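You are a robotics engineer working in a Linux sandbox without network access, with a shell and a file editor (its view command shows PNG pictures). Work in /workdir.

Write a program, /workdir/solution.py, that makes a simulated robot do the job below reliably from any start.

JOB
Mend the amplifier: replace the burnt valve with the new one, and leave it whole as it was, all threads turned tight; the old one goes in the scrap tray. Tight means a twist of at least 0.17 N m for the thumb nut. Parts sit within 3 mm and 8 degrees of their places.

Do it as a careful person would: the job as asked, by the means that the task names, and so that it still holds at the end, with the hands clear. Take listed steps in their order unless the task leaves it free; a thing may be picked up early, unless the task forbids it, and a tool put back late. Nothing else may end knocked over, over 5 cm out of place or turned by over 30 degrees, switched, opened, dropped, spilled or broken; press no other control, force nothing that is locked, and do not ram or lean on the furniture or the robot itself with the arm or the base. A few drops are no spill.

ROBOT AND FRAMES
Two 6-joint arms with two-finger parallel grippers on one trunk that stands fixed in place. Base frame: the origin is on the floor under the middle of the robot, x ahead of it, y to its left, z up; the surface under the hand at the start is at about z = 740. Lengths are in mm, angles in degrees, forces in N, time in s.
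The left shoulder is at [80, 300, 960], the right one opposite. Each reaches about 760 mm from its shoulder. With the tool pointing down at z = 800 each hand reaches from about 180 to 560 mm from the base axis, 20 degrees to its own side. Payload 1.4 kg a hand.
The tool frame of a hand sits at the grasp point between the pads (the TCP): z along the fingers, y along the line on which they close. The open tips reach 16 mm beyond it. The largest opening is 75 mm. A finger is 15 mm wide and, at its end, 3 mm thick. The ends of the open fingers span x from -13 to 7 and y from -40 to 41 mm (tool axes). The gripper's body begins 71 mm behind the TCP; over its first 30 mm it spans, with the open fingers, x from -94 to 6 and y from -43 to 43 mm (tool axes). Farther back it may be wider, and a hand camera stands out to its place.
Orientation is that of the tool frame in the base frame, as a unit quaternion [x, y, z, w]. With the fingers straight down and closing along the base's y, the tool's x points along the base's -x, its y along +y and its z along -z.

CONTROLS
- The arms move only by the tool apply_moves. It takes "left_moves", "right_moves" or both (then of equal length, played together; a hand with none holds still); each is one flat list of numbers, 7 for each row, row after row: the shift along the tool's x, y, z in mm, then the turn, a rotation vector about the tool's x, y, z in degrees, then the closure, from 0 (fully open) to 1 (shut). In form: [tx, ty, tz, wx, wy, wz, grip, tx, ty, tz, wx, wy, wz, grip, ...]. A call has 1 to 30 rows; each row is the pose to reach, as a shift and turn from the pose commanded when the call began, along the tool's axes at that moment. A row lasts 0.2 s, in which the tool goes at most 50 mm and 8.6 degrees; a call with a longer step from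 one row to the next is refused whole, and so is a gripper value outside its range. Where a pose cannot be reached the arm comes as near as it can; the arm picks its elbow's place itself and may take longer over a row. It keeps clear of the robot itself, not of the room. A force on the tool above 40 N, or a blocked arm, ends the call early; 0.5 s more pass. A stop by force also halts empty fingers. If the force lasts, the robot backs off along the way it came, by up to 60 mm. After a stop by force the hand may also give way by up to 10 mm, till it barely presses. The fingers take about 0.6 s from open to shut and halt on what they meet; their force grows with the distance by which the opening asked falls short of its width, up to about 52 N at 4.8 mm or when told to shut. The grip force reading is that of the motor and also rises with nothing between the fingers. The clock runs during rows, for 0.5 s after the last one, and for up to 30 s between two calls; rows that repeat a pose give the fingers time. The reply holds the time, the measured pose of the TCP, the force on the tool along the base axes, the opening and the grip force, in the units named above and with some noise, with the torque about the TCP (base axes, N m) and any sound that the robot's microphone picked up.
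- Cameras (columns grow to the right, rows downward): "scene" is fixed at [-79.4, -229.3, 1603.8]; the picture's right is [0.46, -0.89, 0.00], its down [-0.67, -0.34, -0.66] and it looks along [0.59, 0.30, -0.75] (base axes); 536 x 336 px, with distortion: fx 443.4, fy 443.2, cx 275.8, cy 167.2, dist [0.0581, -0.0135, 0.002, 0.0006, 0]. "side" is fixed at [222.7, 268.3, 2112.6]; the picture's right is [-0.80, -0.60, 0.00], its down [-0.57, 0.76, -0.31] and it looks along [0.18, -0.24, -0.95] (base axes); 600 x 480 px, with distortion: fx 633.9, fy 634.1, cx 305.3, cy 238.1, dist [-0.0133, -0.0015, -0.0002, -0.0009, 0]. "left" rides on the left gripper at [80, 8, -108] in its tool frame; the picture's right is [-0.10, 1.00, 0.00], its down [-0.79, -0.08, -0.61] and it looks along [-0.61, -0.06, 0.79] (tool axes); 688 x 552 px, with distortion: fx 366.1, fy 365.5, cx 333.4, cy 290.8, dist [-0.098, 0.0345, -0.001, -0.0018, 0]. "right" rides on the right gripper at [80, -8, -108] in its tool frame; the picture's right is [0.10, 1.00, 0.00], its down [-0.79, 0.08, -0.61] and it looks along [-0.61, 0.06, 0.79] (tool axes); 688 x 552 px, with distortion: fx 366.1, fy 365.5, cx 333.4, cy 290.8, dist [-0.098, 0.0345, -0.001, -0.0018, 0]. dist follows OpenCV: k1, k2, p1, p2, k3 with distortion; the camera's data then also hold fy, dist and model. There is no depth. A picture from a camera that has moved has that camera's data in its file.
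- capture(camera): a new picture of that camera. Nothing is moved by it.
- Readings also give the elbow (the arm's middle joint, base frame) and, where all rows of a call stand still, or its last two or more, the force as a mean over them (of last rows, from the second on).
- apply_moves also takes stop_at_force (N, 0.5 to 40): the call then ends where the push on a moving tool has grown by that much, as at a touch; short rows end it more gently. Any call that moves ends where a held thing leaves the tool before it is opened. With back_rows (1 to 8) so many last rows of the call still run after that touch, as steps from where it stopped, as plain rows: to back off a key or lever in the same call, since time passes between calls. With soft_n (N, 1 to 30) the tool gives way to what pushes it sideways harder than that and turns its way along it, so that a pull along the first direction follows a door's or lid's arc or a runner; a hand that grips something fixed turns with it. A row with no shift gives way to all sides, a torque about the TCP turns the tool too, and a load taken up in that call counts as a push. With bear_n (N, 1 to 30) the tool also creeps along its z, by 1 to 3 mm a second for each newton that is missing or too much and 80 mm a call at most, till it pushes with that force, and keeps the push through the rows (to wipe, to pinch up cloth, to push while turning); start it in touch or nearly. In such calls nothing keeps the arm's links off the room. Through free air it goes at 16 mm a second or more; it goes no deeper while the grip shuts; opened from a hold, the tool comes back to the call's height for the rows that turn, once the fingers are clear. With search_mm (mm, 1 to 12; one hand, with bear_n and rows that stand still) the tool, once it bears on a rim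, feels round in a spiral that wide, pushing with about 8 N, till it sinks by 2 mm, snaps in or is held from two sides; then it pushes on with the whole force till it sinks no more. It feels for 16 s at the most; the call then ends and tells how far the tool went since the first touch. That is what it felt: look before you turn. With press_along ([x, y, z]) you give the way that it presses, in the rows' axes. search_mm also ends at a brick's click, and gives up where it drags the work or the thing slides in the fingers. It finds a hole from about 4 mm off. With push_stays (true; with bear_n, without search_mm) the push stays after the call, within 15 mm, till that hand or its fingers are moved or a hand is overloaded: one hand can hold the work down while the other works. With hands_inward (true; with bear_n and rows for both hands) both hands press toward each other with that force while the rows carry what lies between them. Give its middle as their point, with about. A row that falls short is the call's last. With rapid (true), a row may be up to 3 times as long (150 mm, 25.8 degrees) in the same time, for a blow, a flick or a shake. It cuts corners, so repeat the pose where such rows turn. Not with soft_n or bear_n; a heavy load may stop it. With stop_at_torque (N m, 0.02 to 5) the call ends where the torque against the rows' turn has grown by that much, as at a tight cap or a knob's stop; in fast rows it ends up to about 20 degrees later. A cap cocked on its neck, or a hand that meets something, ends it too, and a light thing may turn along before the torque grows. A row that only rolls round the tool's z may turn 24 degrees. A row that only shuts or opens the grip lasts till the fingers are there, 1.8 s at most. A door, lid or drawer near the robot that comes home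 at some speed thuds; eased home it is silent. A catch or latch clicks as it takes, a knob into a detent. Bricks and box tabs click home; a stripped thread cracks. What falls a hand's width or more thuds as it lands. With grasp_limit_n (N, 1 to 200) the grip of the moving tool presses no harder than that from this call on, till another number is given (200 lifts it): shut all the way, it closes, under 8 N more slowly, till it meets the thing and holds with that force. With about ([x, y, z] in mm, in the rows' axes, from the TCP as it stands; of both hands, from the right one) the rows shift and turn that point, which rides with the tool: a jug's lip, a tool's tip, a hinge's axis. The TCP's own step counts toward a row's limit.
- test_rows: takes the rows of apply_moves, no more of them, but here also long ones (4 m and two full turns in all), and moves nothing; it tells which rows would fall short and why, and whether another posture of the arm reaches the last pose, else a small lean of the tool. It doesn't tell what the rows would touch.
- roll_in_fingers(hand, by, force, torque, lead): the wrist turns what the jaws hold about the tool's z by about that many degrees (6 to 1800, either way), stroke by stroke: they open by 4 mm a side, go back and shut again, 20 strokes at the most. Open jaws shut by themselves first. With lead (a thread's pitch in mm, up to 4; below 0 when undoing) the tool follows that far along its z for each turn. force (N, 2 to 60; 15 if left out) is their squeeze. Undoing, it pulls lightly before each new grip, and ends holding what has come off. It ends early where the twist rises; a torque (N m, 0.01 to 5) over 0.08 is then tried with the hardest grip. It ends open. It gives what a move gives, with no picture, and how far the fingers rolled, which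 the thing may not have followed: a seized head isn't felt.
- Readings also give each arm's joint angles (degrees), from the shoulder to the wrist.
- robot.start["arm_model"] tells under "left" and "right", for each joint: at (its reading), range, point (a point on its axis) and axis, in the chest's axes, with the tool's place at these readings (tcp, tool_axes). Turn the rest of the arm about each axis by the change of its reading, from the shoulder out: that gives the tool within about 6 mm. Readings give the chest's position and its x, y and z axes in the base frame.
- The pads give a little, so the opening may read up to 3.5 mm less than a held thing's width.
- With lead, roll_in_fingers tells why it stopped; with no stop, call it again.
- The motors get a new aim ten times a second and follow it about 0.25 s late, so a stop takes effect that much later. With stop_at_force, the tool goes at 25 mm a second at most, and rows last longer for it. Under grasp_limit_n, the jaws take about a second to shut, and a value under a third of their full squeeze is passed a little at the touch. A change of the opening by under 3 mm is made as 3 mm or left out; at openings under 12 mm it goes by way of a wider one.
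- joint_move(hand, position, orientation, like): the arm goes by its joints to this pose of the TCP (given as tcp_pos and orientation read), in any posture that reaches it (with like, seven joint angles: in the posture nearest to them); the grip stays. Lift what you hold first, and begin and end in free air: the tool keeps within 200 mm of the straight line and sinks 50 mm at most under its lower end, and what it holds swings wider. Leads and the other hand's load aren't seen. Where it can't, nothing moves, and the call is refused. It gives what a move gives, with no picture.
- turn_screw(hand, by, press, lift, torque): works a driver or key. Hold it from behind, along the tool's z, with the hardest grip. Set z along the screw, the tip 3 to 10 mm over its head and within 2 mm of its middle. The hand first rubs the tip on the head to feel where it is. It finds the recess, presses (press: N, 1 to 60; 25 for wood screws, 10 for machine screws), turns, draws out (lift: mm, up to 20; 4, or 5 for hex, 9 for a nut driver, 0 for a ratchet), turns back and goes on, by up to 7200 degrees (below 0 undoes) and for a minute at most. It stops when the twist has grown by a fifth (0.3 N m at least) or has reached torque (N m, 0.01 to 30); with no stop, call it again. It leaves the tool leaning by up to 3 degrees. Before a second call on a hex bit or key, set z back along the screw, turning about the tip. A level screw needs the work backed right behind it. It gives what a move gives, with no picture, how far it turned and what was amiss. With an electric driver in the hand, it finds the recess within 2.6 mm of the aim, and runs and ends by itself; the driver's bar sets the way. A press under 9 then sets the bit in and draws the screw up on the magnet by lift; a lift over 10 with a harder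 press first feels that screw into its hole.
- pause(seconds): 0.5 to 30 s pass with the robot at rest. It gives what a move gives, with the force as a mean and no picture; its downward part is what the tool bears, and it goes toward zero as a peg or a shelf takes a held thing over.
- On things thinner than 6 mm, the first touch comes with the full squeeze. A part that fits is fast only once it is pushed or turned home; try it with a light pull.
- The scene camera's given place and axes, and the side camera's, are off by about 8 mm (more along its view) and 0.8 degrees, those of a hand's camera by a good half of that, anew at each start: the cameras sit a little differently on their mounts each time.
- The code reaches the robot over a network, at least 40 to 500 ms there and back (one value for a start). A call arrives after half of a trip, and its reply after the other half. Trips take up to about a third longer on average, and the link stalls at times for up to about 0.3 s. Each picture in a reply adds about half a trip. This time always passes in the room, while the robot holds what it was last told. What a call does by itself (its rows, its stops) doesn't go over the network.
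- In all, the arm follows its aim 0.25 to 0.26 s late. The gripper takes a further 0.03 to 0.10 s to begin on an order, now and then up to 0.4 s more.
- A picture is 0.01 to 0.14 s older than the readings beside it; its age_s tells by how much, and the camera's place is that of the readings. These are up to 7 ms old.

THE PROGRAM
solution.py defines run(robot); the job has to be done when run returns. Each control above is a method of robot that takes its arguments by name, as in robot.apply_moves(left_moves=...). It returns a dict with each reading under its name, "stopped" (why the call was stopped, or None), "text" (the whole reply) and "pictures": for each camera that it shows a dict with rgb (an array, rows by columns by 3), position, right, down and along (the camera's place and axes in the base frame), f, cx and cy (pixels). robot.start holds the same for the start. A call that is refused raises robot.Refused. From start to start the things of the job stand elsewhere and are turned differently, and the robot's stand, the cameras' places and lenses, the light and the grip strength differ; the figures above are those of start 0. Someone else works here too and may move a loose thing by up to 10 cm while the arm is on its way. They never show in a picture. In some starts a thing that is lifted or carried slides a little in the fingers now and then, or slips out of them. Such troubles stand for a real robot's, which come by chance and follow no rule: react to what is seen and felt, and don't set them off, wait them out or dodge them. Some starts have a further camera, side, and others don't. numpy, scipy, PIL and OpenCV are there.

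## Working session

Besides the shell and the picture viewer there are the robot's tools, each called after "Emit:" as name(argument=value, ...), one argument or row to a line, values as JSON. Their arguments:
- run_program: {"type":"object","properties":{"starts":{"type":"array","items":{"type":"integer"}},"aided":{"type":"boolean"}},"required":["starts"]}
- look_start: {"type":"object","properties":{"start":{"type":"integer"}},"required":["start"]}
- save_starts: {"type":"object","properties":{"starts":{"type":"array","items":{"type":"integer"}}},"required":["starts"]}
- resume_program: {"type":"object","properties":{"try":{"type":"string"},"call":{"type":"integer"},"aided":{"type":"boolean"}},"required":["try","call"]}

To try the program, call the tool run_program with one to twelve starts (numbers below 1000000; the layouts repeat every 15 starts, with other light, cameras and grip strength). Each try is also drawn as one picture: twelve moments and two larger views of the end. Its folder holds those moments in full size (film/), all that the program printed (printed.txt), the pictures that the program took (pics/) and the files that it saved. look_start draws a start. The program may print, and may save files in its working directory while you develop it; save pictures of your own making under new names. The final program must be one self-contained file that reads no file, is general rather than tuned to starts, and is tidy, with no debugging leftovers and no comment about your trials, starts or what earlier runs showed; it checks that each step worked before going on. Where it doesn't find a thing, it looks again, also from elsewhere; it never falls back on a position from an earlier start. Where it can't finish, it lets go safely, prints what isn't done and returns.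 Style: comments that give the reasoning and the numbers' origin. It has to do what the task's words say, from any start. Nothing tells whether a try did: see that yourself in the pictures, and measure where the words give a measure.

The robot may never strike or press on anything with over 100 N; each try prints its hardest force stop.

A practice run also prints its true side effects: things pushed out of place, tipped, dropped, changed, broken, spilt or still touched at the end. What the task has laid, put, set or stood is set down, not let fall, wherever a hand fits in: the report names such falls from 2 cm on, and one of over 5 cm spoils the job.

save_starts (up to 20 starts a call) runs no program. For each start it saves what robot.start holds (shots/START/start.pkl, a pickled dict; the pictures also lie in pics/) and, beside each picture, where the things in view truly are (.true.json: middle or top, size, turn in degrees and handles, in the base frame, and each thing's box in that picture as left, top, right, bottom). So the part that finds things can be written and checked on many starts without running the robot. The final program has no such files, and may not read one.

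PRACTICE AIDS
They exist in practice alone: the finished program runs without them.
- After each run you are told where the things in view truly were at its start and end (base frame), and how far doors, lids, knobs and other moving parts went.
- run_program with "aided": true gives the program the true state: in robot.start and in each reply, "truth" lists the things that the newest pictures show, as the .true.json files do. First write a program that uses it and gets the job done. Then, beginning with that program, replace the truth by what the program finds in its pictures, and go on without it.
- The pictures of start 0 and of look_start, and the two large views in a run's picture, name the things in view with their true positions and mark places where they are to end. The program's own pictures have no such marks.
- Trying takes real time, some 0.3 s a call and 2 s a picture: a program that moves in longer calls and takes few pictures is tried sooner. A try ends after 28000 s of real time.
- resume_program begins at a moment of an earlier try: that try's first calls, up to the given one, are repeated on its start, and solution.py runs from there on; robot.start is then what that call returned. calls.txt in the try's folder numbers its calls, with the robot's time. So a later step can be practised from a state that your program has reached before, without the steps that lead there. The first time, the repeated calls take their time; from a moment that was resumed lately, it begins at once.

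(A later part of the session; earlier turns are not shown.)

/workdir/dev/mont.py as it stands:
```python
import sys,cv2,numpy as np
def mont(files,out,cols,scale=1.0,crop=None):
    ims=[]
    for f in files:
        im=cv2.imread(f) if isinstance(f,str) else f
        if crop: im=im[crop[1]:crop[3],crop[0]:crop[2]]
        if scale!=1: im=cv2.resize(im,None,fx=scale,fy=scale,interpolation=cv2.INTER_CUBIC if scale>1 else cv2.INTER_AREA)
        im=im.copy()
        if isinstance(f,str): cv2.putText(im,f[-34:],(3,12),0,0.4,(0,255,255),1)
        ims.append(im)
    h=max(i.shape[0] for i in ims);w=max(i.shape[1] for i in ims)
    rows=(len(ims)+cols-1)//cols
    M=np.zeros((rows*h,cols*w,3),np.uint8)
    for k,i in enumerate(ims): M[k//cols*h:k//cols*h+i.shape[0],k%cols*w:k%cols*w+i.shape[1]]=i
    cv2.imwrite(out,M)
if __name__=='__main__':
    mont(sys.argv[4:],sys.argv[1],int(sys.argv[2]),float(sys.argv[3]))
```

View /workdir/v/sides.png

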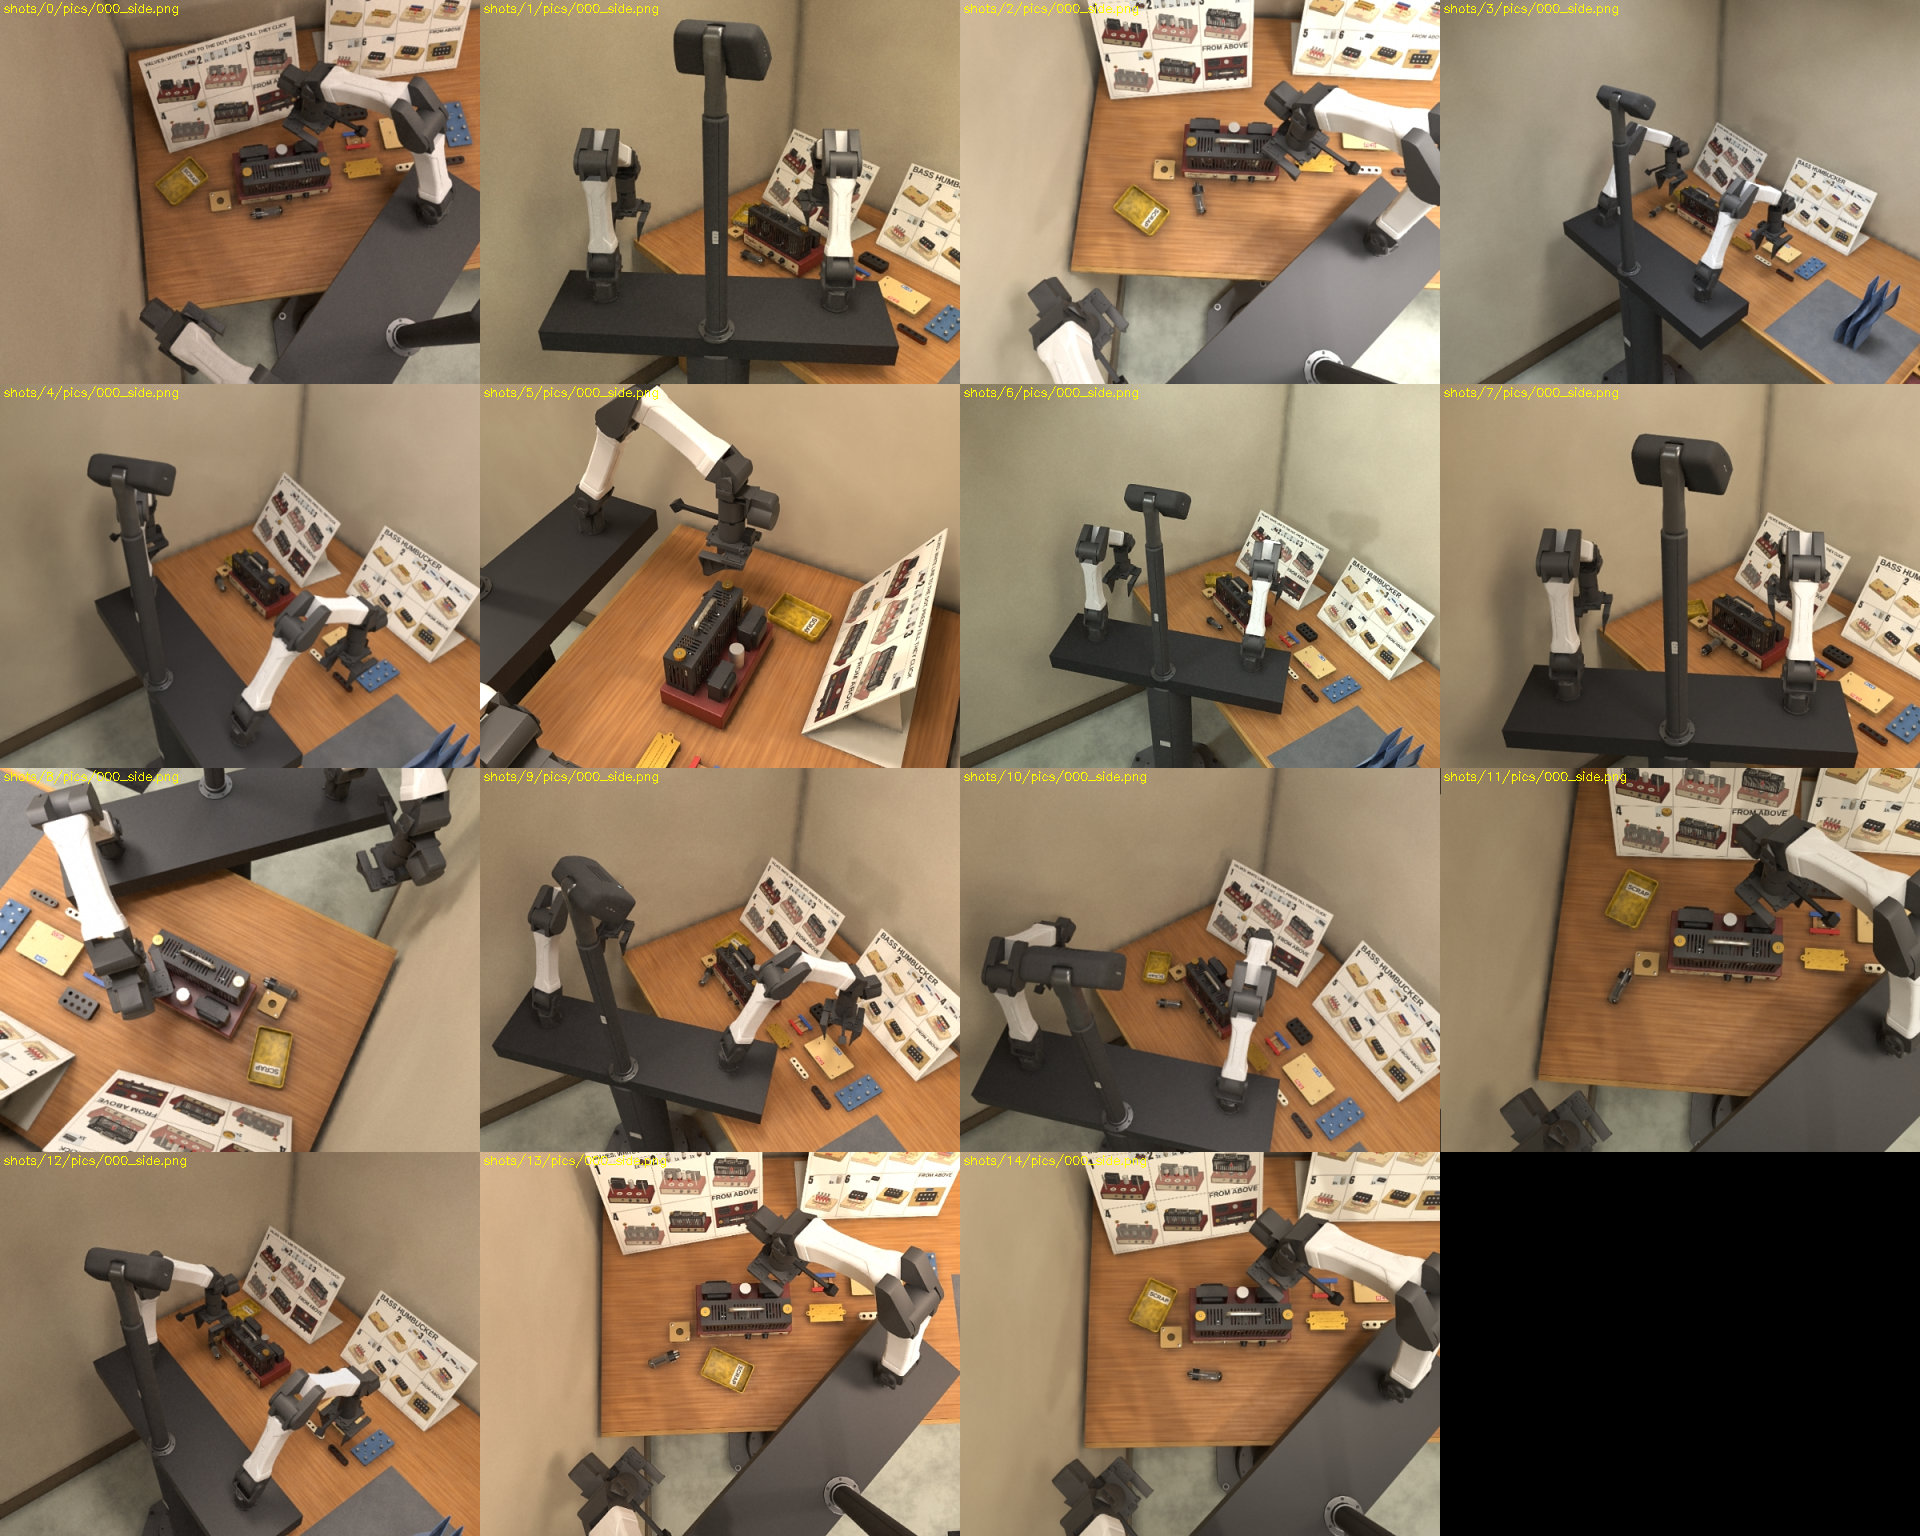

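View /workdir/v/a.png

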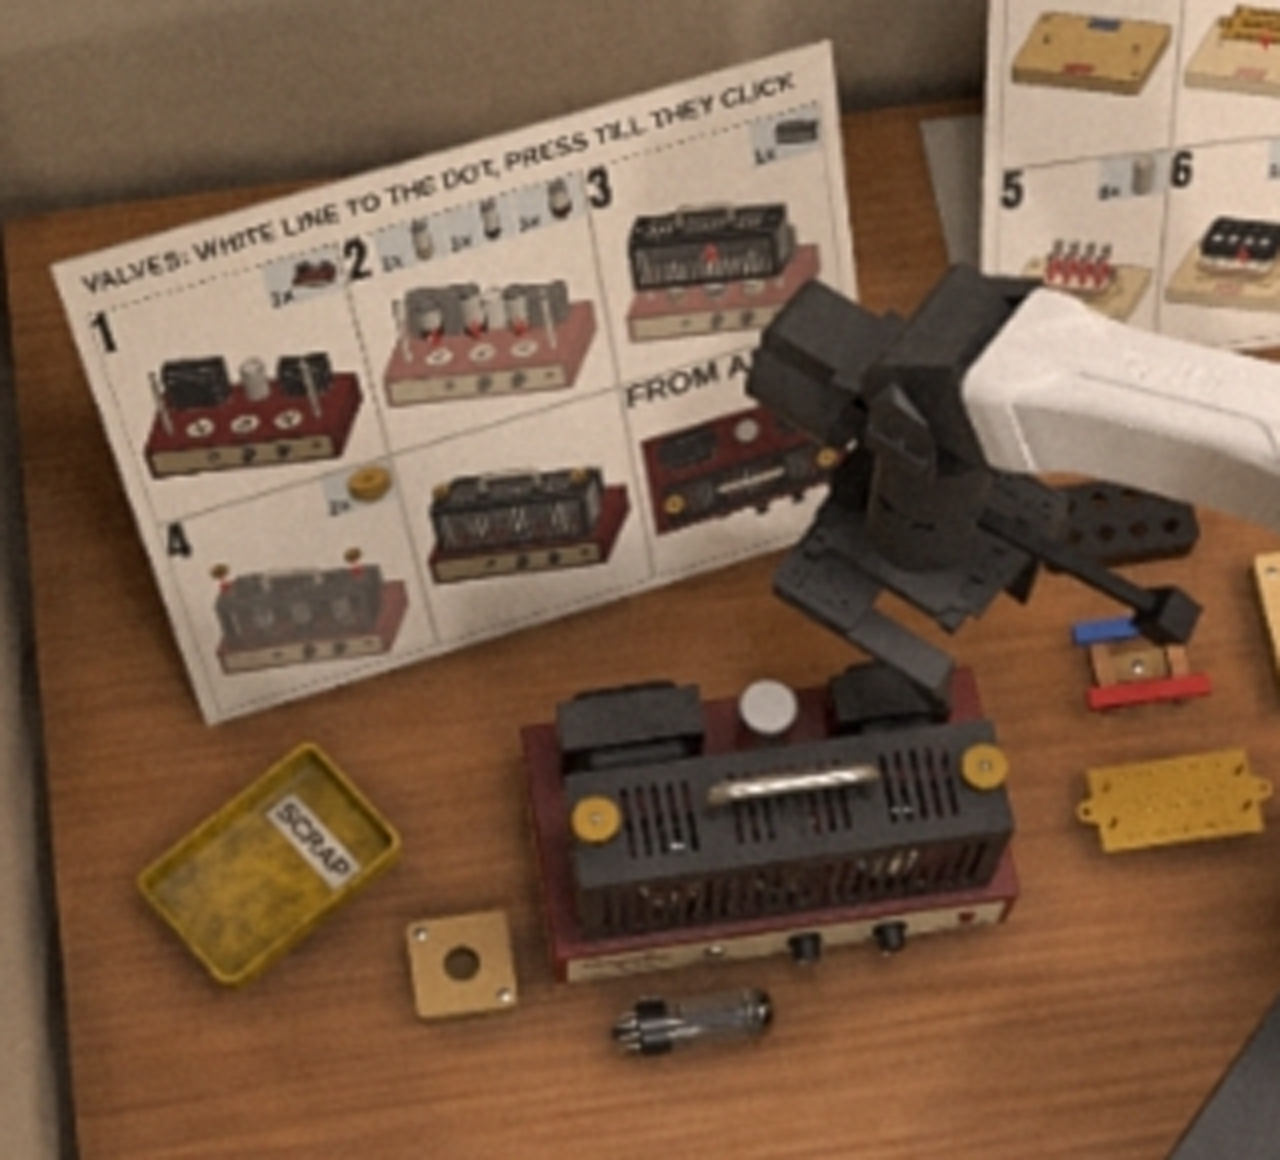

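```bash
cd /workdir
cat > solution.py <<'E'
import numpy as np, pickle, time, os, sys
from scipy.spatial.transform import Rotation as Rot
def pose(r,h):
    return np.array(r[h+'_tcp_pos'],float), Rot.from_quat(r[h+'_orientation']).as_matrix()
def down(yaw,pitch=0):
    return Rot.from_euler('z',yaw,degrees=True).as_matrix()@Rot.from_euler('y',-pitch,degrees=True).as_matrix()@np.diag([-1.,1,-1])
def run(robot):
    print(os.getcwd(), os.listdir('.'), dir(robot))
    st={'r':robot.start}
    print(robot.start['truth'] if 'truth' in robot.start else None)
    def go(h,p,R,g=0):
        p0,R0=pose(st['r'],h)
        d=R0.T@(np.array(p)-p0); w=Rot.from_matrix(R0.T@R).as_rotvec(degrees=True)
        n=int(max(np.linalg.norm(d)/30,np.linalg.norm(w)/7))+1
        rows=[]
        for i in range(1,n+1): rows+=list(d*i/n)+list(w*i/n)+[g]
        rows+=rows[-7:]
        t=time.time()
        st['r']=robot.apply_moves(**{h+'_moves':[float(x) for x in rows]})
        print(st['r']['text'], list(st['r']['pictures']), list(st['r'].keys()), time.time()-t)
    go('right',[397,-305,1010],down(0))
    go('right',[425,-170,1010],down(0))
    go('right',[425,-170,1010],down(-45))
    go('right',[414,-79,960],down(0))
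    go('right',[380,-60,850],down(-20))
    r=robot.capture(camera='right'); print(r['text'], list(r.keys()))
    r=robot.test_rows(right_moves=[0,0,-100,0,0,0,0, 0,0,-100,0,-90,0,0]); print(r)
    r=robot.pause(seconds=0.5); print(r['text'])
E
```

```text
(no output)
```

Emit:
run_program(
  starts=[0],
  aided=true,
)

```text
start 0: the program ran to its end; ended at 9 s after 8 calls; force stops 0; side effects: amp cage is still touched; picture: runs/002_start0/film.png
truly, at the start (base frame, mm): valve cage middle [425.0, -170.0, 860.0], turned -135.0 degrees; preamp valve middle [467.0, -128.0, 821.0], turned -135.0 degrees; new valve middle [414.0, -79.0, 755.0], turned 144.0 degrees; rectifier valve middle [383.0, -213.0, 826.0], turned -135.0 degrees; thumb nut middle [496.0, -99.0, 897.0], turned -135.0 degrees; thumb nut middle [354.0, -242.0, 897.0], turned -135.0 degrees; burnt valve middle [425.0, -170.0, 831.0], turned -135.0 degrees; amp scrap top [660.0, -9.0, 744.0], turned 168.0 degrees; amplifier chassis middle [448.0, -193.0, 822.0], turned -135.0 degrees; amplifier tone knob middle [352.0, -180.0, 775.0], turned to -135.0 degrees (shut -135.0, open 135.0); red bar magnet middle [319.0, -401.0, 752.0], turned -135.0 degrees; blue bar magnet middle [349.0, -431.0, 752.0], turned -135.0 degrees; brass base plate middle [270.0, -352.0, 760.0], turned -135.0 degrees; amplifier volume knob middle [386.0, -146.0, 775.0], turned to -135.0 degrees (shut -135.0, open 135.0); bass pickup cover middle [395.0, -482.0, 750.0], turned -135.0 degrees; cream bobbin middle [163.0, -441.0, 746.0], turned -135.0 degrees
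truly, at the end (base frame, mm): valve cage middle [425.0, -170.0, 860.0], turned -135.0 degrees; preamp valve middle [467.0, -128.0, 821.0], turned -135.0 degrees; new valve middle [414.0, -79.0, 755.0], turned 144.0 degrees; rectifier valve middle [383.0, -213.0, 826.0], turned -135.0 degrees; thumb nut middle [496.0, -99.0, 897.0], turned -135.0 degrees; thumb nut middle [354.0, -242.0, 897.0], turned -135.0 degrees; burnt valve middle [425.0, -170.0, 831.0], turned -135.0 degrees; amp scrap top [660.0, -9.0, 744.0], turned 168.0 degrees; amplifier volume knob middle [386.0, -146.0, 775.0], turned to -135.0 degrees (shut -135.0, open 135.0); amplifier tone knob middle [352.0, -180.0, 775.0], turned to -135.0 degrees (shut -135.0, open 135.0); amplifier chassis middle [448.0, -193.0, 822.0], turned -135.0 degrees; scrap tray middle [660.0, -9.0, 753.0], turned 168.0 degrees; brass base plate middle [270.0, -352.0, 760.0], turned -135.0 degrees; red bar magnet middle [319.0, -401.0, 752.0], turned -135.0 degrees; blue bar magnet middle [349.0, -431.0, 752.0], turned -135.0 degrees; leaflet middle [709.0, -285.0, 873.0], turned -124.0 degrees
truly, parts that move: amplifier tone knob turns from -135 (shut) to 135 (open) degrees: -135 at the start, -135 to -135 on the way, -135 at the end; amplifier volume knob turns from -135 (shut) to 135 (open) degrees: -135 at the start, -135 to -135 on the way, -135 at the end
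': -135.0, 'tilt': 0, 'foot_top_z': [890.0, 904.0]}, {'name': 'thumb nut', 'centre': [354.0, -242.0, 897.0], 'size': [24.0, 23.0, 14.0], 'yaw': -135.0, 'tilt': 0, 'foot_top_z': [890.0, 904.0]}, {'name': 'burnt valve', 'centre': [425.0, -170.0, 831.0], 'size': [32.0, 32.0, 92.0], 'yaw': -135.0, 'tilt': 0, 'foot_top_z': [785.0, 877.0]}, {'name': 'amp scrap', 'top': [660.0, -9.0, 744.0], 'size': [79.0, 124.0], 'yaw': 168.0}, {'name': 'amplifier volume knob', 'centre': [386.0, -146.0, 775.0], 'moves': 'turns', 'axis': [0.71, -0.71, 0.0], 'pivot': [390.0, -150.0, 775.0], 'now': -135.0, 'shut_open': [-135.0, 135.0]}, {'name': 'amplifier tone knob', 'centre': [352.0, -180.0, 775.0], 'moves': 'turns', 'axis': [0.71, -0.71, 0.0], 'pivot': [357.0, -184.0, 775.0], 'now': -135.0, 'shut_open': [-135.0, 135.0]}, {'name': 'amplifier chassis', 'centre': [448.0, -193.0, 822.0], 'size': [260.0, 140.0, 165.0], 'yaw': -135.0, 'tilt': 0, 'foot_top_z': [740.0, 905.0]}, {'name': 'scrap tray', 'centre': [660.0, -9.0, 753.0], 'size': [85.0, 130.0, 26.0], 'yaw': 168.0, 'tilt': 0, 'foot_top_z': [740.0, 766.0]}, {'name': 'brass base plate', 'centre': [270.0, -352.0, 760.0], 'size': [114.0, 50.0, 16.0], 'yaw': -135.0, 'tilt': 0, 'foot_top_z': [752.0, 768.0]}, {'name': 'red bar magnet', 'centre': [319.0, -401.0, 752.0], 'size': [72.0, 12.0, 6.0], 'yaw': -135.0, 'tilt': 0, 'foot_top_z': [749.0, 755.0]}, {'name': 'blue bar magnet', 'centre': [349.0, -431.0, 752.0], 'size': [72.0, 12.0, 6.0], 'yaw': -135.0, 'tilt': 0, 'foot_top_z': [749.0, 755.0]}, {'name': 'leaflet', 'centre': [709.0, -285.0, 873.0], 'size': [420.0, 193.0, 265.0], 'yaw': -124.0, 'tilt': 0, 'foot_top_z': [740.0, 1005.0]}], 'pictures': {}}
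time: 8.6
left_tcp_pos: [304.8, 300.2, 882.3]
left_orientation: [0.011, 1.0, 0.007, 0.0]
left_contact_force: [-0.4, 0.8, 0.0]
left_mean force: [-0.14, -0.21, -0.1]
left_wrist_torque: [0.01, -0.01, -0.02]
left_opening: 74.9
left_grasp_force: 0.1
left_joint angles: [0.6, 8.0, 0.0, 118.9, 53.1, 90.8, -0.7]
left_elbow: [116.9, 299.1, 1221.0]
right_tcp_pos: [387.6, -68.0, 868.7]
right_orientation: [0.174, 0.984, -0.019, 0.021]
right_contact_force: [5.1, 2.0, 11.5]
right_mean force: [5.33, 1.84, 11.87]
right_wrist_torque: [-0.87, -0.38, 0.14]
right_opening: 74.9
right_grasp_force: 0.1
right_joint angles: [31.7, 37.6, 0.0, 79.5, 62.6, 93.2, 51.8]
right_elbow: [213.9, -205.0, 1169.0]
chest position: [-0.2, 0.2, 960.0]
chest axes: [[1.0, 0.0, 0.0001], [0.0, 1.0, -0.0001], [-0.0001, 0.0001, 1.0]]
```

```bash
cd /workdir; ls runs/002_start0 runs/002_start0/pics | tr '\n' ' '; cat runs/002_start0/calls.txt | cut -c1-200; grep -v '^left_\|^chest' runs/002_start0/printed.txt | cut -c1-600 | head -90
```

```text
runs/002_start0: calls.txt film film.png pics printed.txt solution.py  runs/002_start0/pics: 000_left.json 000_left.png 000_right.json 000_right.png 000_scene.json 000_scene.png 000_side.json 000_side.png 007_right.json 007_right.png 1 1.8 s apply_moves
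2 2.6 s apply_moves
3 3.5 s apply_moves
4 5.5 s apply_moves
5 7.3 s apply_moves
6 7.4 s capture
7 7.5 s test_rows
8 8.6 s pause
/workdir/runs/002_start0 ['.link', 'solution.py', 'printed.txt', 'pics'] ['Refused', '__class__', '__delattr__', '__dict__', '__dir__', '__doc__', '__eq__', '__firstlineno__', '__format__', '__ge__', '__getattr__', '__getattribute__', '__getstate__', '__gt__', '__hash__', '__init__', '__init_subclass__', '__le__', '__lt__', '__module__', '__ne__', '__new__', '__reduce__', '__reduce_ex__', '__repr__', '__setattr__', '__sizeof__', '__static_attributes__', '__str__', '__subclasshook__', '__weakref__', '_answer', '_n', 'start']
[{'name': 'valve cage', 'centre': [425.0, -170.0, 860.0], 'size': [226.0, 62.0, 128.0], 'yaw': -135.0, 'tilt': 0, 'foot_top_z': [796.0, 924.0], 'handles': [[425.0, -170.0, 918.0]]}, {'name': 'preamp valve', 'centre': [467.0, -128.0, 821.0], 'size': [32.0, 32.0, 72.0], 'yaw': -135.0, 'tilt': 0, 'foot_top_z': [785.0, 857.0]}, {'name': 'new valve', 'centre': [414.0, -79.0, 755.0], 'size': [32.0, 32.0, 92.0], 'yaw': 144.0, 'tilt': 92, 'foot_top_z': [735.0, 775.0]}, {'name': 'rectifier valve', 'centre': [383.0, -213.0, 826.0], 'size': [32.0, 32.0, 82.0], 'yaw': -135.0, 'tilt': 0, 'foot_top_z': [785
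time: 1.8
right_tcp_pos: [397.3, -306.3, 1001.8]
right_orientation: [-0.002, 1.0, -0.005, -0.003]
right_contact_force: [-2.9, 0.1, -2.9]
right_wrist_torque: [-0.07, -0.08, -0.03]
right_opening: 74.9
right_grasp_force: 0.1
right_joint angles: [-0.7, 25.7, 0.0, 68.0, 86.7, 90.6, -0.8]
right_elbow: [195.0, -302.2, 1198.1]
right joints allow a turn about the tool's z of: [120.0, -120.0]
time: 2.6
right_tcp_pos: [397.5, -301.6, 1003.5]
right_orientation: [-0.004, 1.0, -0.005, -0.003]
right_contact_force: [-3.6, -1.7, -3.0]
right_wrist_torque: [-0.05, -0.07, 0.07]
right_opening: 74.9
right_grasp_force: 0.1
right_joint angles: [0.1, 25.7, 0.0, 67.6, 86.9, 90.6, -0.4]
right_elbow: [195.1, -300.1, 1198.0]
right hand out of reach, approached as far as the arm can: row 1 (row 1: joint 4 at its end (1 is at the shoulder); short by 19.0 mm and 0.0 degrees)
right joints allow a turn about the tool's z of: [120.0, -120.0]
time: 3.5
right_tcp_pos: [402.7, -272.5, 1008.4]
right_orientation: [0.074, 0.997, -0.002, 0.011]
right_contact_force: [-3.9, -0.5, -2.5]
right_wrist_torque: [-0.04, -0.05, 0.04]
right_opening: 74.9
right_grasp_force: 0.0
right_joint angles: [3.3, 25.7, 0.0, 66.2, 86.8, 90.3, 11.8]
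right_elbow: [194.0, -291.9, 1197.9]
right hand out of reach, approached as far as the arm can: row 2 (row 2: joint 4 at its end (1 is at the shoulder); short by 10.0 mm and 3.0 degrees)
right joints allow a turn about the tool's z of: [100.0, -130.0]
time: 5.5
right_tcp_pos: [418.3, -95.5, 967.6]
right_orientation: [0.012, 1.0, 0.011, 0.016]
right_contact_force: [-8.9, -5.2, -4.3]
right_wrist_torque: [-0.01, -0.16, 0.05]
right_opening: 74.9
right_grasp_force: 0.1
right_joint angles: [26.7, 41.4, 0.0, 50.6, 85.8, 89.7, 28.1]
right_elbow: [234.0, -213.0, 1158.0]
right hand out of reach, approached as far as the arm can: row 7 (row 7: joint 4 at its end (1 is at the shoulder); short by 20.0 mm and 1.0 degrees)
right joints allow a turn about the tool's z of: [90.0, -10.0]
time: 7.3
right_tcp_pos: [387.1, -68.2, 868.9]
right_orientation: [0.171, 0.985, -0.019, 0.02]
right_contact_force: [4.8, 2.4, 12.0]
right_wrist_torque: [-0.92, -0.4, 0.15]
right_opening: 74.9
right_grasp_force: 0.0
right_joint angles: [31.7, 37.6, 0.0, 79.4, 62.7, 93.1, 51.5]
right_elbow: [213.9, -205.0, 1169.0]
right joints allow a turn about the tool's z of: [60.0, -180.0]
taken ['stopped', 'text', 'taken', 'truth', 'pictures']
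{'stopped': None, 'text': 'every row is in reach', 'every row is in reach': '', 'truth': [{'name': 'valve cage', 'centre': [425.0, -170.0, 860.0], 'size': [226.0, 62.0, 128.0], 'yaw': -135.0, 'tilt': 0, 'foot_top_z': [796.0, 924.0], 'handles': [[425.0, -170.0, 918.0]]}, {'name': 'preamp valve', 'centre': [467.0, -128.0, 821.0], 'size': [32.0, 32.0, 72.0], 'yaw': -135.0, 'tilt': 0, 'foot_top_z': [785.0, 857.0]}, {'name': 'new valve', 'centre': [414.0, -79.0, 755.0], 'size': [32.0, 32.0, 92.0], 'yaw': 144.0, 'tilt': 92, 'foot_top_z': [735.0, 775.0]}, {'name': 'rectifier valve', 'centre': [383.0,
time: 8.6
right_tcp_pos: [387.6, -68.0, 868.7]
right_orientation: [0.174, 0.984, -0.019, 0.021]
right_contact_force: [5.1, 2.0, 11.5]
right_mean force: [5.33, 1.84, 11.87]
right_wrist_torque: [-0.87, -0.38, 0.14]
right_opening: 74.9
right_grasp_force: 0.1
right_joint angles: [31.7, 37.6, 0.0, 79.5, 62.6, 93.2, 51.8]
right_elbow: [213.9, -205.0, 1169.0]
```

```bash
cd /workdir
cat > dev/kin0.py <<'E'
import pickle,numpy as np
from scipy.spatial.transform import Rotation as Rot
np.set_printoptions(precision=3,suppress=True,linewidth=160)
def fk(m,q):
    R=np.eye(3);t=np.zeros(3);P=[];A=[]
    for i in range(7):
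        a=np.array(m['axis'][i]);p=np.array(m['point'][i])
        P.append(R@p+t);A.append(R@a)
        if np.linalg.norm(a)<.5: continue
        Ri=Rot.from_rotvec(a/np.linalg.norm(a)*np.radians(q[i]-m['at'][i])).as_matrix()
        t=R@(p-Ri@p)+t; R=R@Ri
    return R@np.array(m['tcp'])+t, R@np.array(m['tool_axes']).T,np.array(P),np.array(A)
if __name__=='__main__':
  for s in [0,4,9]:
    st=pickle.load(open(f'shots/{s}/start.pkl','rb'))
    for h in ['left','right']:
        m=st['arm_model'][h]
        p,R,P,A=fk(m,[0,0,0,90,0,90,0])
        print(s,h,p,R.ravel()); 
        if s==0: print(np.c_[P,A])
  st=pickle.load(open(f'shots/0/start.pkl','rb'));m=st['arm_model']['right']
  for q,p in [([26.7, 41.4, 0.0, 50.6, 85.8, 89.7, 28.1],[418.3, -95.5, 967.6]),([31.7, 37.6, 0.0, 79.5, 62.6, 93.2, 51.8],[387.6, -68.0, 868.7])]:
    print(fk(m,q)[0]+[0,0,960]-p)
E
python3 dev/kin0.py
```

```text
0 left [565.336 300.031 280.054] [ 0. -0.  1.  0.  1. -0. -1.  0. -0.]
[[ 60.    300.    -40.9     0.      0.     -1.   ]
 [ 80.001 299.992   0.      0.      1.      0.   ]
 [ 80.001 299.992   0.      0.      0.      0.   ]
 [ 79.985 299.942 264.035   0.      1.      0.   ]
 [325.044 299.97  324.054   0.      1.     -0.   ]
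 [399.072 299.95  363.504  -0.      0.      1.   ]
 [434.348 300.002 323.973  -1.      0.      0.   ]]
0 right [ 565.298 -299.998  279.988] [-0.  0.  1. -0.  1. -0. -1. -0.  0.]
[[  60.    -300.     -40.9      0.       0.       1.   ]
 [  80.001 -300.022   -0.       0.       1.       0.   ]
 [  80.001 -300.022   -0.       0.       0.       0.   ]
 [  79.975 -299.97   263.995    0.       1.      -0.   ]
 [ 324.977 -300.016  323.982    0.       1.      -0.   ]
 [ 398.944 -300.06   363.522    0.       0.      -1.   ]
 [ 434.287 -300.071  324.008    1.      -0.       0.   ]]
4 left [565.312 300.028 279.911] [-0. -0.  1.  0.  1.  0. -1.  0. -0.]
4 right [ 565.268 -299.923  280.075] [ 0. -0.  1. -0.  1.  0. -1. -0.  0.]
9 left [565.243 299.962 279.975] [ 0.  0.  1.  0.  1. -0. -1. -0.  0.]
9 right [ 565.265 -300.03   279.976] [-0. -0.  1. -0.  1.  0. -1. -0. -0.]
[ 0.054 -0.079  0.322]
[-0.01  -0.011  0.136]
```

View /workdir/runs/002_start0/pics/007_right.png

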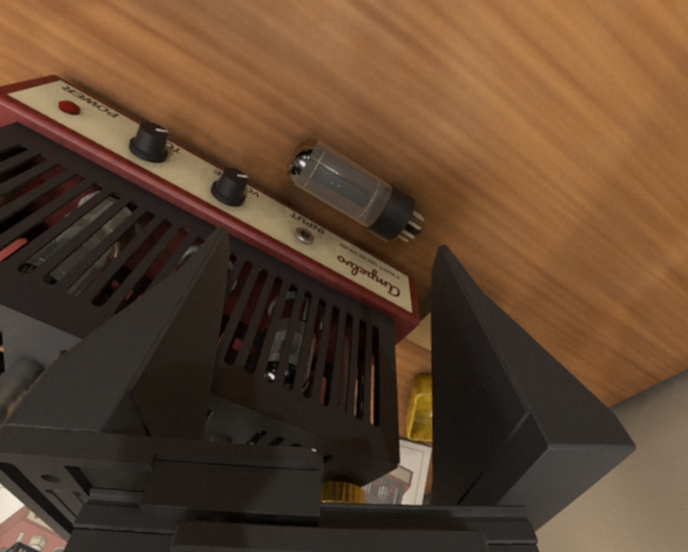

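```bash
cd /workdir; cat > dev/base.py <<'E'
import numpy as np, pickle, time, os, sys, cv2
from scipy.spatial.transform import Rotation as Rot
np.set_printoptions(precision=2,suppress=True,linewidth=170)
def rot(v): return cv2.Rodrigues(np.radians(np.asarray(v,float)))[0]
def rotvec(R): return Rot.from_matrix(R).as_rotvec(degrees=True)
def T_(R=None,p=(0,0,0)):
    T=np.eye(4); T[:3,3]=p
    if R is not None: T[:3,:3]=R
    return T
inv=np.linalg.inv
def ap(T,P): return np.asarray(P,float)@T[:3,:3].T+T[:3,3]
DOWN=np.diag([-1.,1,-1])
def down(yaw,pitch=0,side=0): return rot([0,0,yaw])@rot([side,0,0])@rot([0,-pitch,0])@DOWN
SIDE={'left':1,'right':-1}
# canonical joints: yaw(+z), shoulder(+y), elbow(+y), wrist pitch(+y), wrist yaw(+z), roll(+x)
LO=np.array([-148,-88,-88,-88,-88,-118.]);HI=np.array([148,118,85,88,88,118.])
def canon(h,j):
    s=SIDE[h]; return np.array([-s*j[0],j[1],j[3]-90,j[4],s*(j[5]-90),-s*j[6]])
def uncanon(h,q):
    s=SIDE[h]; return [-s*q[0],q[1],0,q[2]+90,q[3],s*q[4]+90,-s*q[5]]
LINKS=np.array([[0,0,0],[20,0,0],[0,0,264],[245,0,60],[74,0,0],[0,0,0.]])
AX=np.array([[0,0,1],[0,1,0],[0,1,0],[0,1,0],[0,0,1],[1,0,0.]])
TOOL=T_(np.array([[0,0,1],[0,1,0],[-1,0,0.]]),(166.3,0,-44))
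def frames(h,q):
    T=T_(p=(60,300*SIDE[h],960));F=[]
    for l,a,x in zip(LINKS,AX,q):
        T=T@T_(rot(a*x),l);F.append(T)
    F.append(T@TOOL);return F
def fk(h,q): return frames(h,q)[-1]
def ik(h,T):
    F=T@inv(TOOL);W=F[:3,3]-(60,300*SIDE[h],960)
    q0=np.degrees(np.arctan2(W[1],W[0]));R=rot([0,0,-q0])@F[:3,:3]
    z=R[:,0];q4=np.degrees(np.arcsin(np.clip(z[1],-1,1)));tot=np.degrees(np.arctan2(-z[2],z[0]))
    if tot<-90: tot+=360
    r=np.hypot(W[0],W[1])-20-74*np.cos(np.radians(tot));hh=W[2]+74*np.sin(np.radians(tot))
    a,b=264,np.hypot(245,60);d=np.hypot(r,hh)
    if d>a+b-0.5 or d<60: return None
    q1=90-np.degrees(np.arctan2(hh,r)+np.arccos((a*a+d*d-b*b)/(2*a*d)))
    q2=90-np.degrees(np.arccos((a*a+b*b-d*d)/(2*a*b)))+np.degrees(np.arctan2(60,245))
    q3=tot-q1-q2
    M=(rot([0,tot,0])@rot([0,0,q4])).T@R
    return np.array([q0,q1,q2,q3,q4,np.degrees(np.arctan2(M[2,1],M[1,1]))])
def margin(q): return -99 if q is None else float(min((q-LO).min(),(HI-q).min()))
def readT(r,h): return T_(Rot.from_quat(r[h+'_orientation']).as_matrix(),r[h+'_tcp_pos'])
def camT(p):
    R=np.c_[p['right'],p['down'],p['along']];u,_,v=np.linalg.svd(R);return T_(u@v,p['position'])
def ampT(truth):
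    t=[t for t in truth if t['name']=='valve cage'][0]
    return T_(rot([0,0,t['yaw']]),t['centre'][:2]+[0])
class Bot:
    def __init__(s,robot):
        s.robot=robot;s.r=robot.start;s.log=[]
        s.cmd={h:readT(s.r,h) for h in SIDE};s.grip={h:0. for h in SIDE}
    def q(s,h): return canon(h,s.r[h+'_joint angles'])
    def T(s,h): return readT(s.r,h)
    def call(s,name,tag='',**kw):
        r=getattr(s.robot,name)(**kw)
        if 'time' in r and 'left_tcp_pos' in r: s.r=r
        s.log.append(dict(name=name,tag=tag,kw=kw,r=r,last={k:v for k,v in s.r.items() if k!='pictures'},cmd={h:s.cmd[h].copy() for h in SIDE}))
        return r
    def rows(s,h,Ts,grip=None,**kw):
        if grip is not None: s.grip[h]=grip
        for i in range(0,len(Ts),30):
            I=inv(s.cmd[h]);rows=[]
            for T in Ts[i:i+30]:
                D=I@T;rows+=[float(x) for x in (*D[:3,3],*rotvec(D[:3,:3]),s.grip[h])]
            s.cmd[h]=T.copy()
            r=s.call('apply_moves',**{h+'_moves':rows},**kw)
            if r['stopped'] or 'out of reach' in r['text']: print('STOP',r['stopped'],s.extra(r));break
        return r
    def extra(s,r): return ' | '.join(l for l in r['text'].split('\n') if not l.startswith(('left_','right_','chest','time')) and 'joints allow' not in l)
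    def goq(s,h,q,hold=1,step=30,**kw):
        q0=ik(h,s.cmd[h]);n=1
        while True:
            Ts=[fk(h,q0+(q-q0)*i/n) for i in range(n+1)]
            if all(np.linalg.norm(a[:3,3]-b[:3,3])<step and np.linalg.norm(rotvec(a[:3,:3].T@b[:3,:3]))<8 for a,b in zip(Ts,Ts[1:])):break
            n+=1
        return s.rows(h,Ts[1:]+[Ts[-1]]*hold,**kw)
    def go(s,h,T,**kw):
        q=ik(h,T);assert margin(q)>0,(q,T)
        return s.goq(h,q,**kw)
    def line(s,h,T,step=20,hold=1,**kw):
        T0=s.cmd[h];w=rotvec(T0[:3,:3].T@T[:3,:3]);d=T[:3,3]-T0[:3,3]
        n=int(max(np.linalg.norm(d)/step,np.linalg.norm(w)/8))+1
        Ts=[T_(T0[:3,:3]@rot(w*i/n),T0[:3,3]+d*i/n) for i in range(1,n+1)]
        return s.rows(h,Ts+[Ts[-1]]*hold,**kw)
    def snap(s,c,tag=''):
        return s.call('capture',tag,camera=c)['pictures'][c]
    def save(s):
        pickle.dump(dict(start=s.robot.start,log=s.log),open('log.pkl','wb'))
def nominal_mount(st,h): return inv(readT(st,h))@camT(st['pictures'][h])
def look_pose(h,M,target,dist,az,el,v=170,u=333):
    """tool pose whose camera sees target at pixel (u,v) from azimuth az (direction of view), el below horizontal; roll searched"""
    d=rot([0,0,az])@rot([0,el,0])@[1,0,0];c=np.array(target)-dist*d
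    ray=np.array([(u-333)/366,(v-290)/366,1]);ray/=np.linalg.norm(ray)
    R0=Rot.align_vectors([d],[ray])[0].as_matrix();out=[]
    for a in range(0,360,10):
        T=T_(rot(d*a)@R0,c)@inv(M);q=ik(h,T)
        if margin(q)>4: out.append((T,q))
    return out
if __name__=='__main__':
    import json,glob
    for s in range(15):
        st=pickle.load(open(f'/workdir/shots/{s}/start.pkl','rb'))
        th=sum([json.load(open(f))['things'] for f in glob.glob(f'/workdir/shots/{s}/pics/*.true.json')],[])
        A=inv(ampT(th));o=''
        for n in ['new valve','scrap','leaflet']:
            t=[t for t in th if n in t['name']]
            if t: t=t[0];o+=f" {n} {ap(A,t.get('centre',t.get('top')))[:2].round()} {(t['yaw']-[x for x in th if x['name']=='valve cage'][0]['yaw']+180)%360-180}"
        print(s,o,'sh L',ap(A,[60,300,0])[:2].round(),'R',ap(A,[60,-300,0])[:2].round())
        if s in(0,4):
          for h in SIDE:
            q=canon(h,st[h+'_joint angles']);print('  ',q,ik(h,readT(st,h))-q,nominal_mount(st,h)[:3].ravel())
E
python3 dev/base.py
```

```text
0  new valve [-57. -72.] -81.0 scrap [-280.   52.] -57.0 sh L [ -74. -590.] R [ 350. -166.]
   [-0.6  8.  28.9 53.1  0.8  0.7] [ 0.03 -0.01 -0.06  0.06  0.   -0.01] [  -0.1    -0.79   -0.61   79.56    1.     -0.08   -0.06    7.37    0.     -0.61    0.79 -108.4 ]
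   [-0.5 26.3  3.8 59.2 -0.7 -0.8] [-0.    0.01  0.03 -0.04  0.02 -0.05] [   0.1    -0.79   -0.61   79.75    1.      0.08    0.06   -6.41    0.     -0.61    0.79 -107.89]
1  new valve [-37. -82.] -69.0 scrap [-235.   93.] 23.0 leaflet [-88. 315.] -6.0 sh L [ -74. -590.] R [ 350. -166.]
2  new valve [-81. -99.] -159.0 scrap [-232. -139.] -124.0 sh L [ -75. -641.] R [ 349. -216.]
3  new valve [-206. -108.] 25.0 scrap [-218.  116.] -14.0 sh L [-170. -411.] R [ 430. -411.]
4  new valve [-128.  -77.] -95.0 scrap [-200.   74.] -3.0 sh L [ -70. -411.] R [ 530. -411.]
   [58.9  6.9 30.7 53.7  0.5 58.2] [ 0.   -0.02 -0.    0.01  0.06  0.01] [  -0.1    -0.79   -0.61   79.98    1.     -0.08   -0.06    8.22    0.     -0.61    0.79 -108.34]
   [-0.4 26.8  3.7 59.4 -0.7 -0.8] [ 0.03 -0.04  0.06 -0.04  0.01 -0.03] [   0.1    -0.79   -0.61   79.75    1.      0.08    0.06   -8.95    0.     -0.61    0.79 -107.76]
5  new valve [-192.  -74.] -121.0 scrap [-210.  137.] -9.0 sh L [-170. -411.] R [ 430. -411.]
6  new valve [   4. -110.] -68.0 scrap [-240.   66.] -29.0 sh L [ -74. -590.] R [ 350. -166.]
7  new valve [-59. -83.] 18.0 scrap [-264.   -5.] 153.0 leaflet [-93. 351.] -8.0 sh L [ -74. -590.] R [ 350. -166.]
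8  new valve [-179.  -67.] 100.0 scrap [-231.   93.] 15.0 sh L [ -74. -590.] R [ 350. -166.]
9  new valve [-118.  -73.] 28.0 scrap [-214.   95.] 11.0 leaflet [390. 403.] 0.0 sh L [-124. -641.] R [ 300. -216.]
10  new valve [ -84. -117.] -28.0 scrap [-241.  -76.] -131.0 sh L [ -74. -590.] R [ 350. -166.]
11  new valve [-237.  -78.] 167.0 scrap [-230.  136.] -21.0 sh L [ -74. -590.] R [ 350. -166.]
12  new valve [-118.  -75.] -96.0 scrap [-225.  136.] 5.0 sh L [-120. -361.] R [ 480. -361.]
13  new valve [-226.  -97.] 117.0 scrap [ -50. -135.] -117.0 sh L [ -74. -590.] R [ 350. -166.]
14  new valve [ -93. -124.] -88.0 scrap [-227.   66.] -26.0 sh L [ -74. -590.] R [ 350. -166.]
```

```bash
cd /workdir; cat >> dev/base.py <<'E'
HANDPTS=np.array([[0,40,16],[0,-40,16],[-94,55,-71],[-94,-55,-71],[6,55,-71],[6,-55,-71],[95,20,-95],[95,-20,-95],[80,0,-90],[-100,45,-170],[-100,-45,-170]],float)
E
cat > solution.py <<'E'
import sys; sys.path.insert(0,'/workdir/dev')
from base import *
def run(robot):
    b=Bot(robot)
    try: main(b,robot)
    finally: b.save()
def main(b,robot):
    A=ampT(robot.start['truth']);yaw=rotvec(A[:3,:3])[2]
    h='right' if A[1,3]<0 else 'left'
    M=nominal_mount(robot.start,h)
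    T=b.T(h).copy();T[2,3]=985;b.line(h,T)
    q0=ik(h,T_(down(0,20),(380,300*SIDE[h]*0.7,1010)))
    b.goq(h,q0)
    for d in [.25,.5,.75,1,1.25,1.5,2,2.5,2.25,2,1.5,1,.5,0,-.5,-1,-1.5,-1,-.5,0,.5]:
        b.goq(h,q0+d,hold=0);print(d,ik(h,b.T(h))-q0,b.r[h+'_contact_force'])
    b.call('pause',seconds=3);print('pause',ik(h,b.T(h))-q0)
    T=fk(h,q0);r=b.call('joint_move',hand=h,position=T[:3,3].tolist(),orientation=Rot.from_matrix(T[:3,:3]).as_quat().tolist());b.cmd[h]=T
    print('jm',ik(h,b.T(h))-q0,b.extra(r))
    for d in [0,.25,.5,1,-1]:
        b.goq(h,q0+d,hold=0);print(d,ik(h,b.T(h))-q0,b.r[h+'_contact_force'])
    for tgt,dist in [((0,20,850),300),((101,0,895),190),((-101,0,895),190),((0,0,915),200),((-175,-48,750),330)]:
      for az,el in [(90,45),(45,55),(135,55),(180,60),(180,80),(0,60),(90,75),(225,65),(270,70)]:
        c=[(T,q) for T,q in look_pose(h,M,ap(A,tgt),dist,az+yaw,el) if ap(T,HANDPTS)[:,2].min()>960 and ap(inv(A)@T,HANDPTS)[:,1].max()<200]
        if not c: continue
        T,q=min(c,key=lambda c:np.abs(c[1]-q0)@[1,1,1,1,1,.5])
        qc=ik(h,b.cmd[h])
        if min(ap(fk(h,qc+(q-qc)*t),HANDPTS)[:,2].min() for t in np.linspace(0,1,15))<950: b.goq(h,q0)
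        b.goq(h,q,hold=2);b.snap(h,f'{tgt} {az} {el}');print(len(b.log),tgt,az,el,q,ik(h,b.T(h))-q)
E
```

```text
(no output)
```

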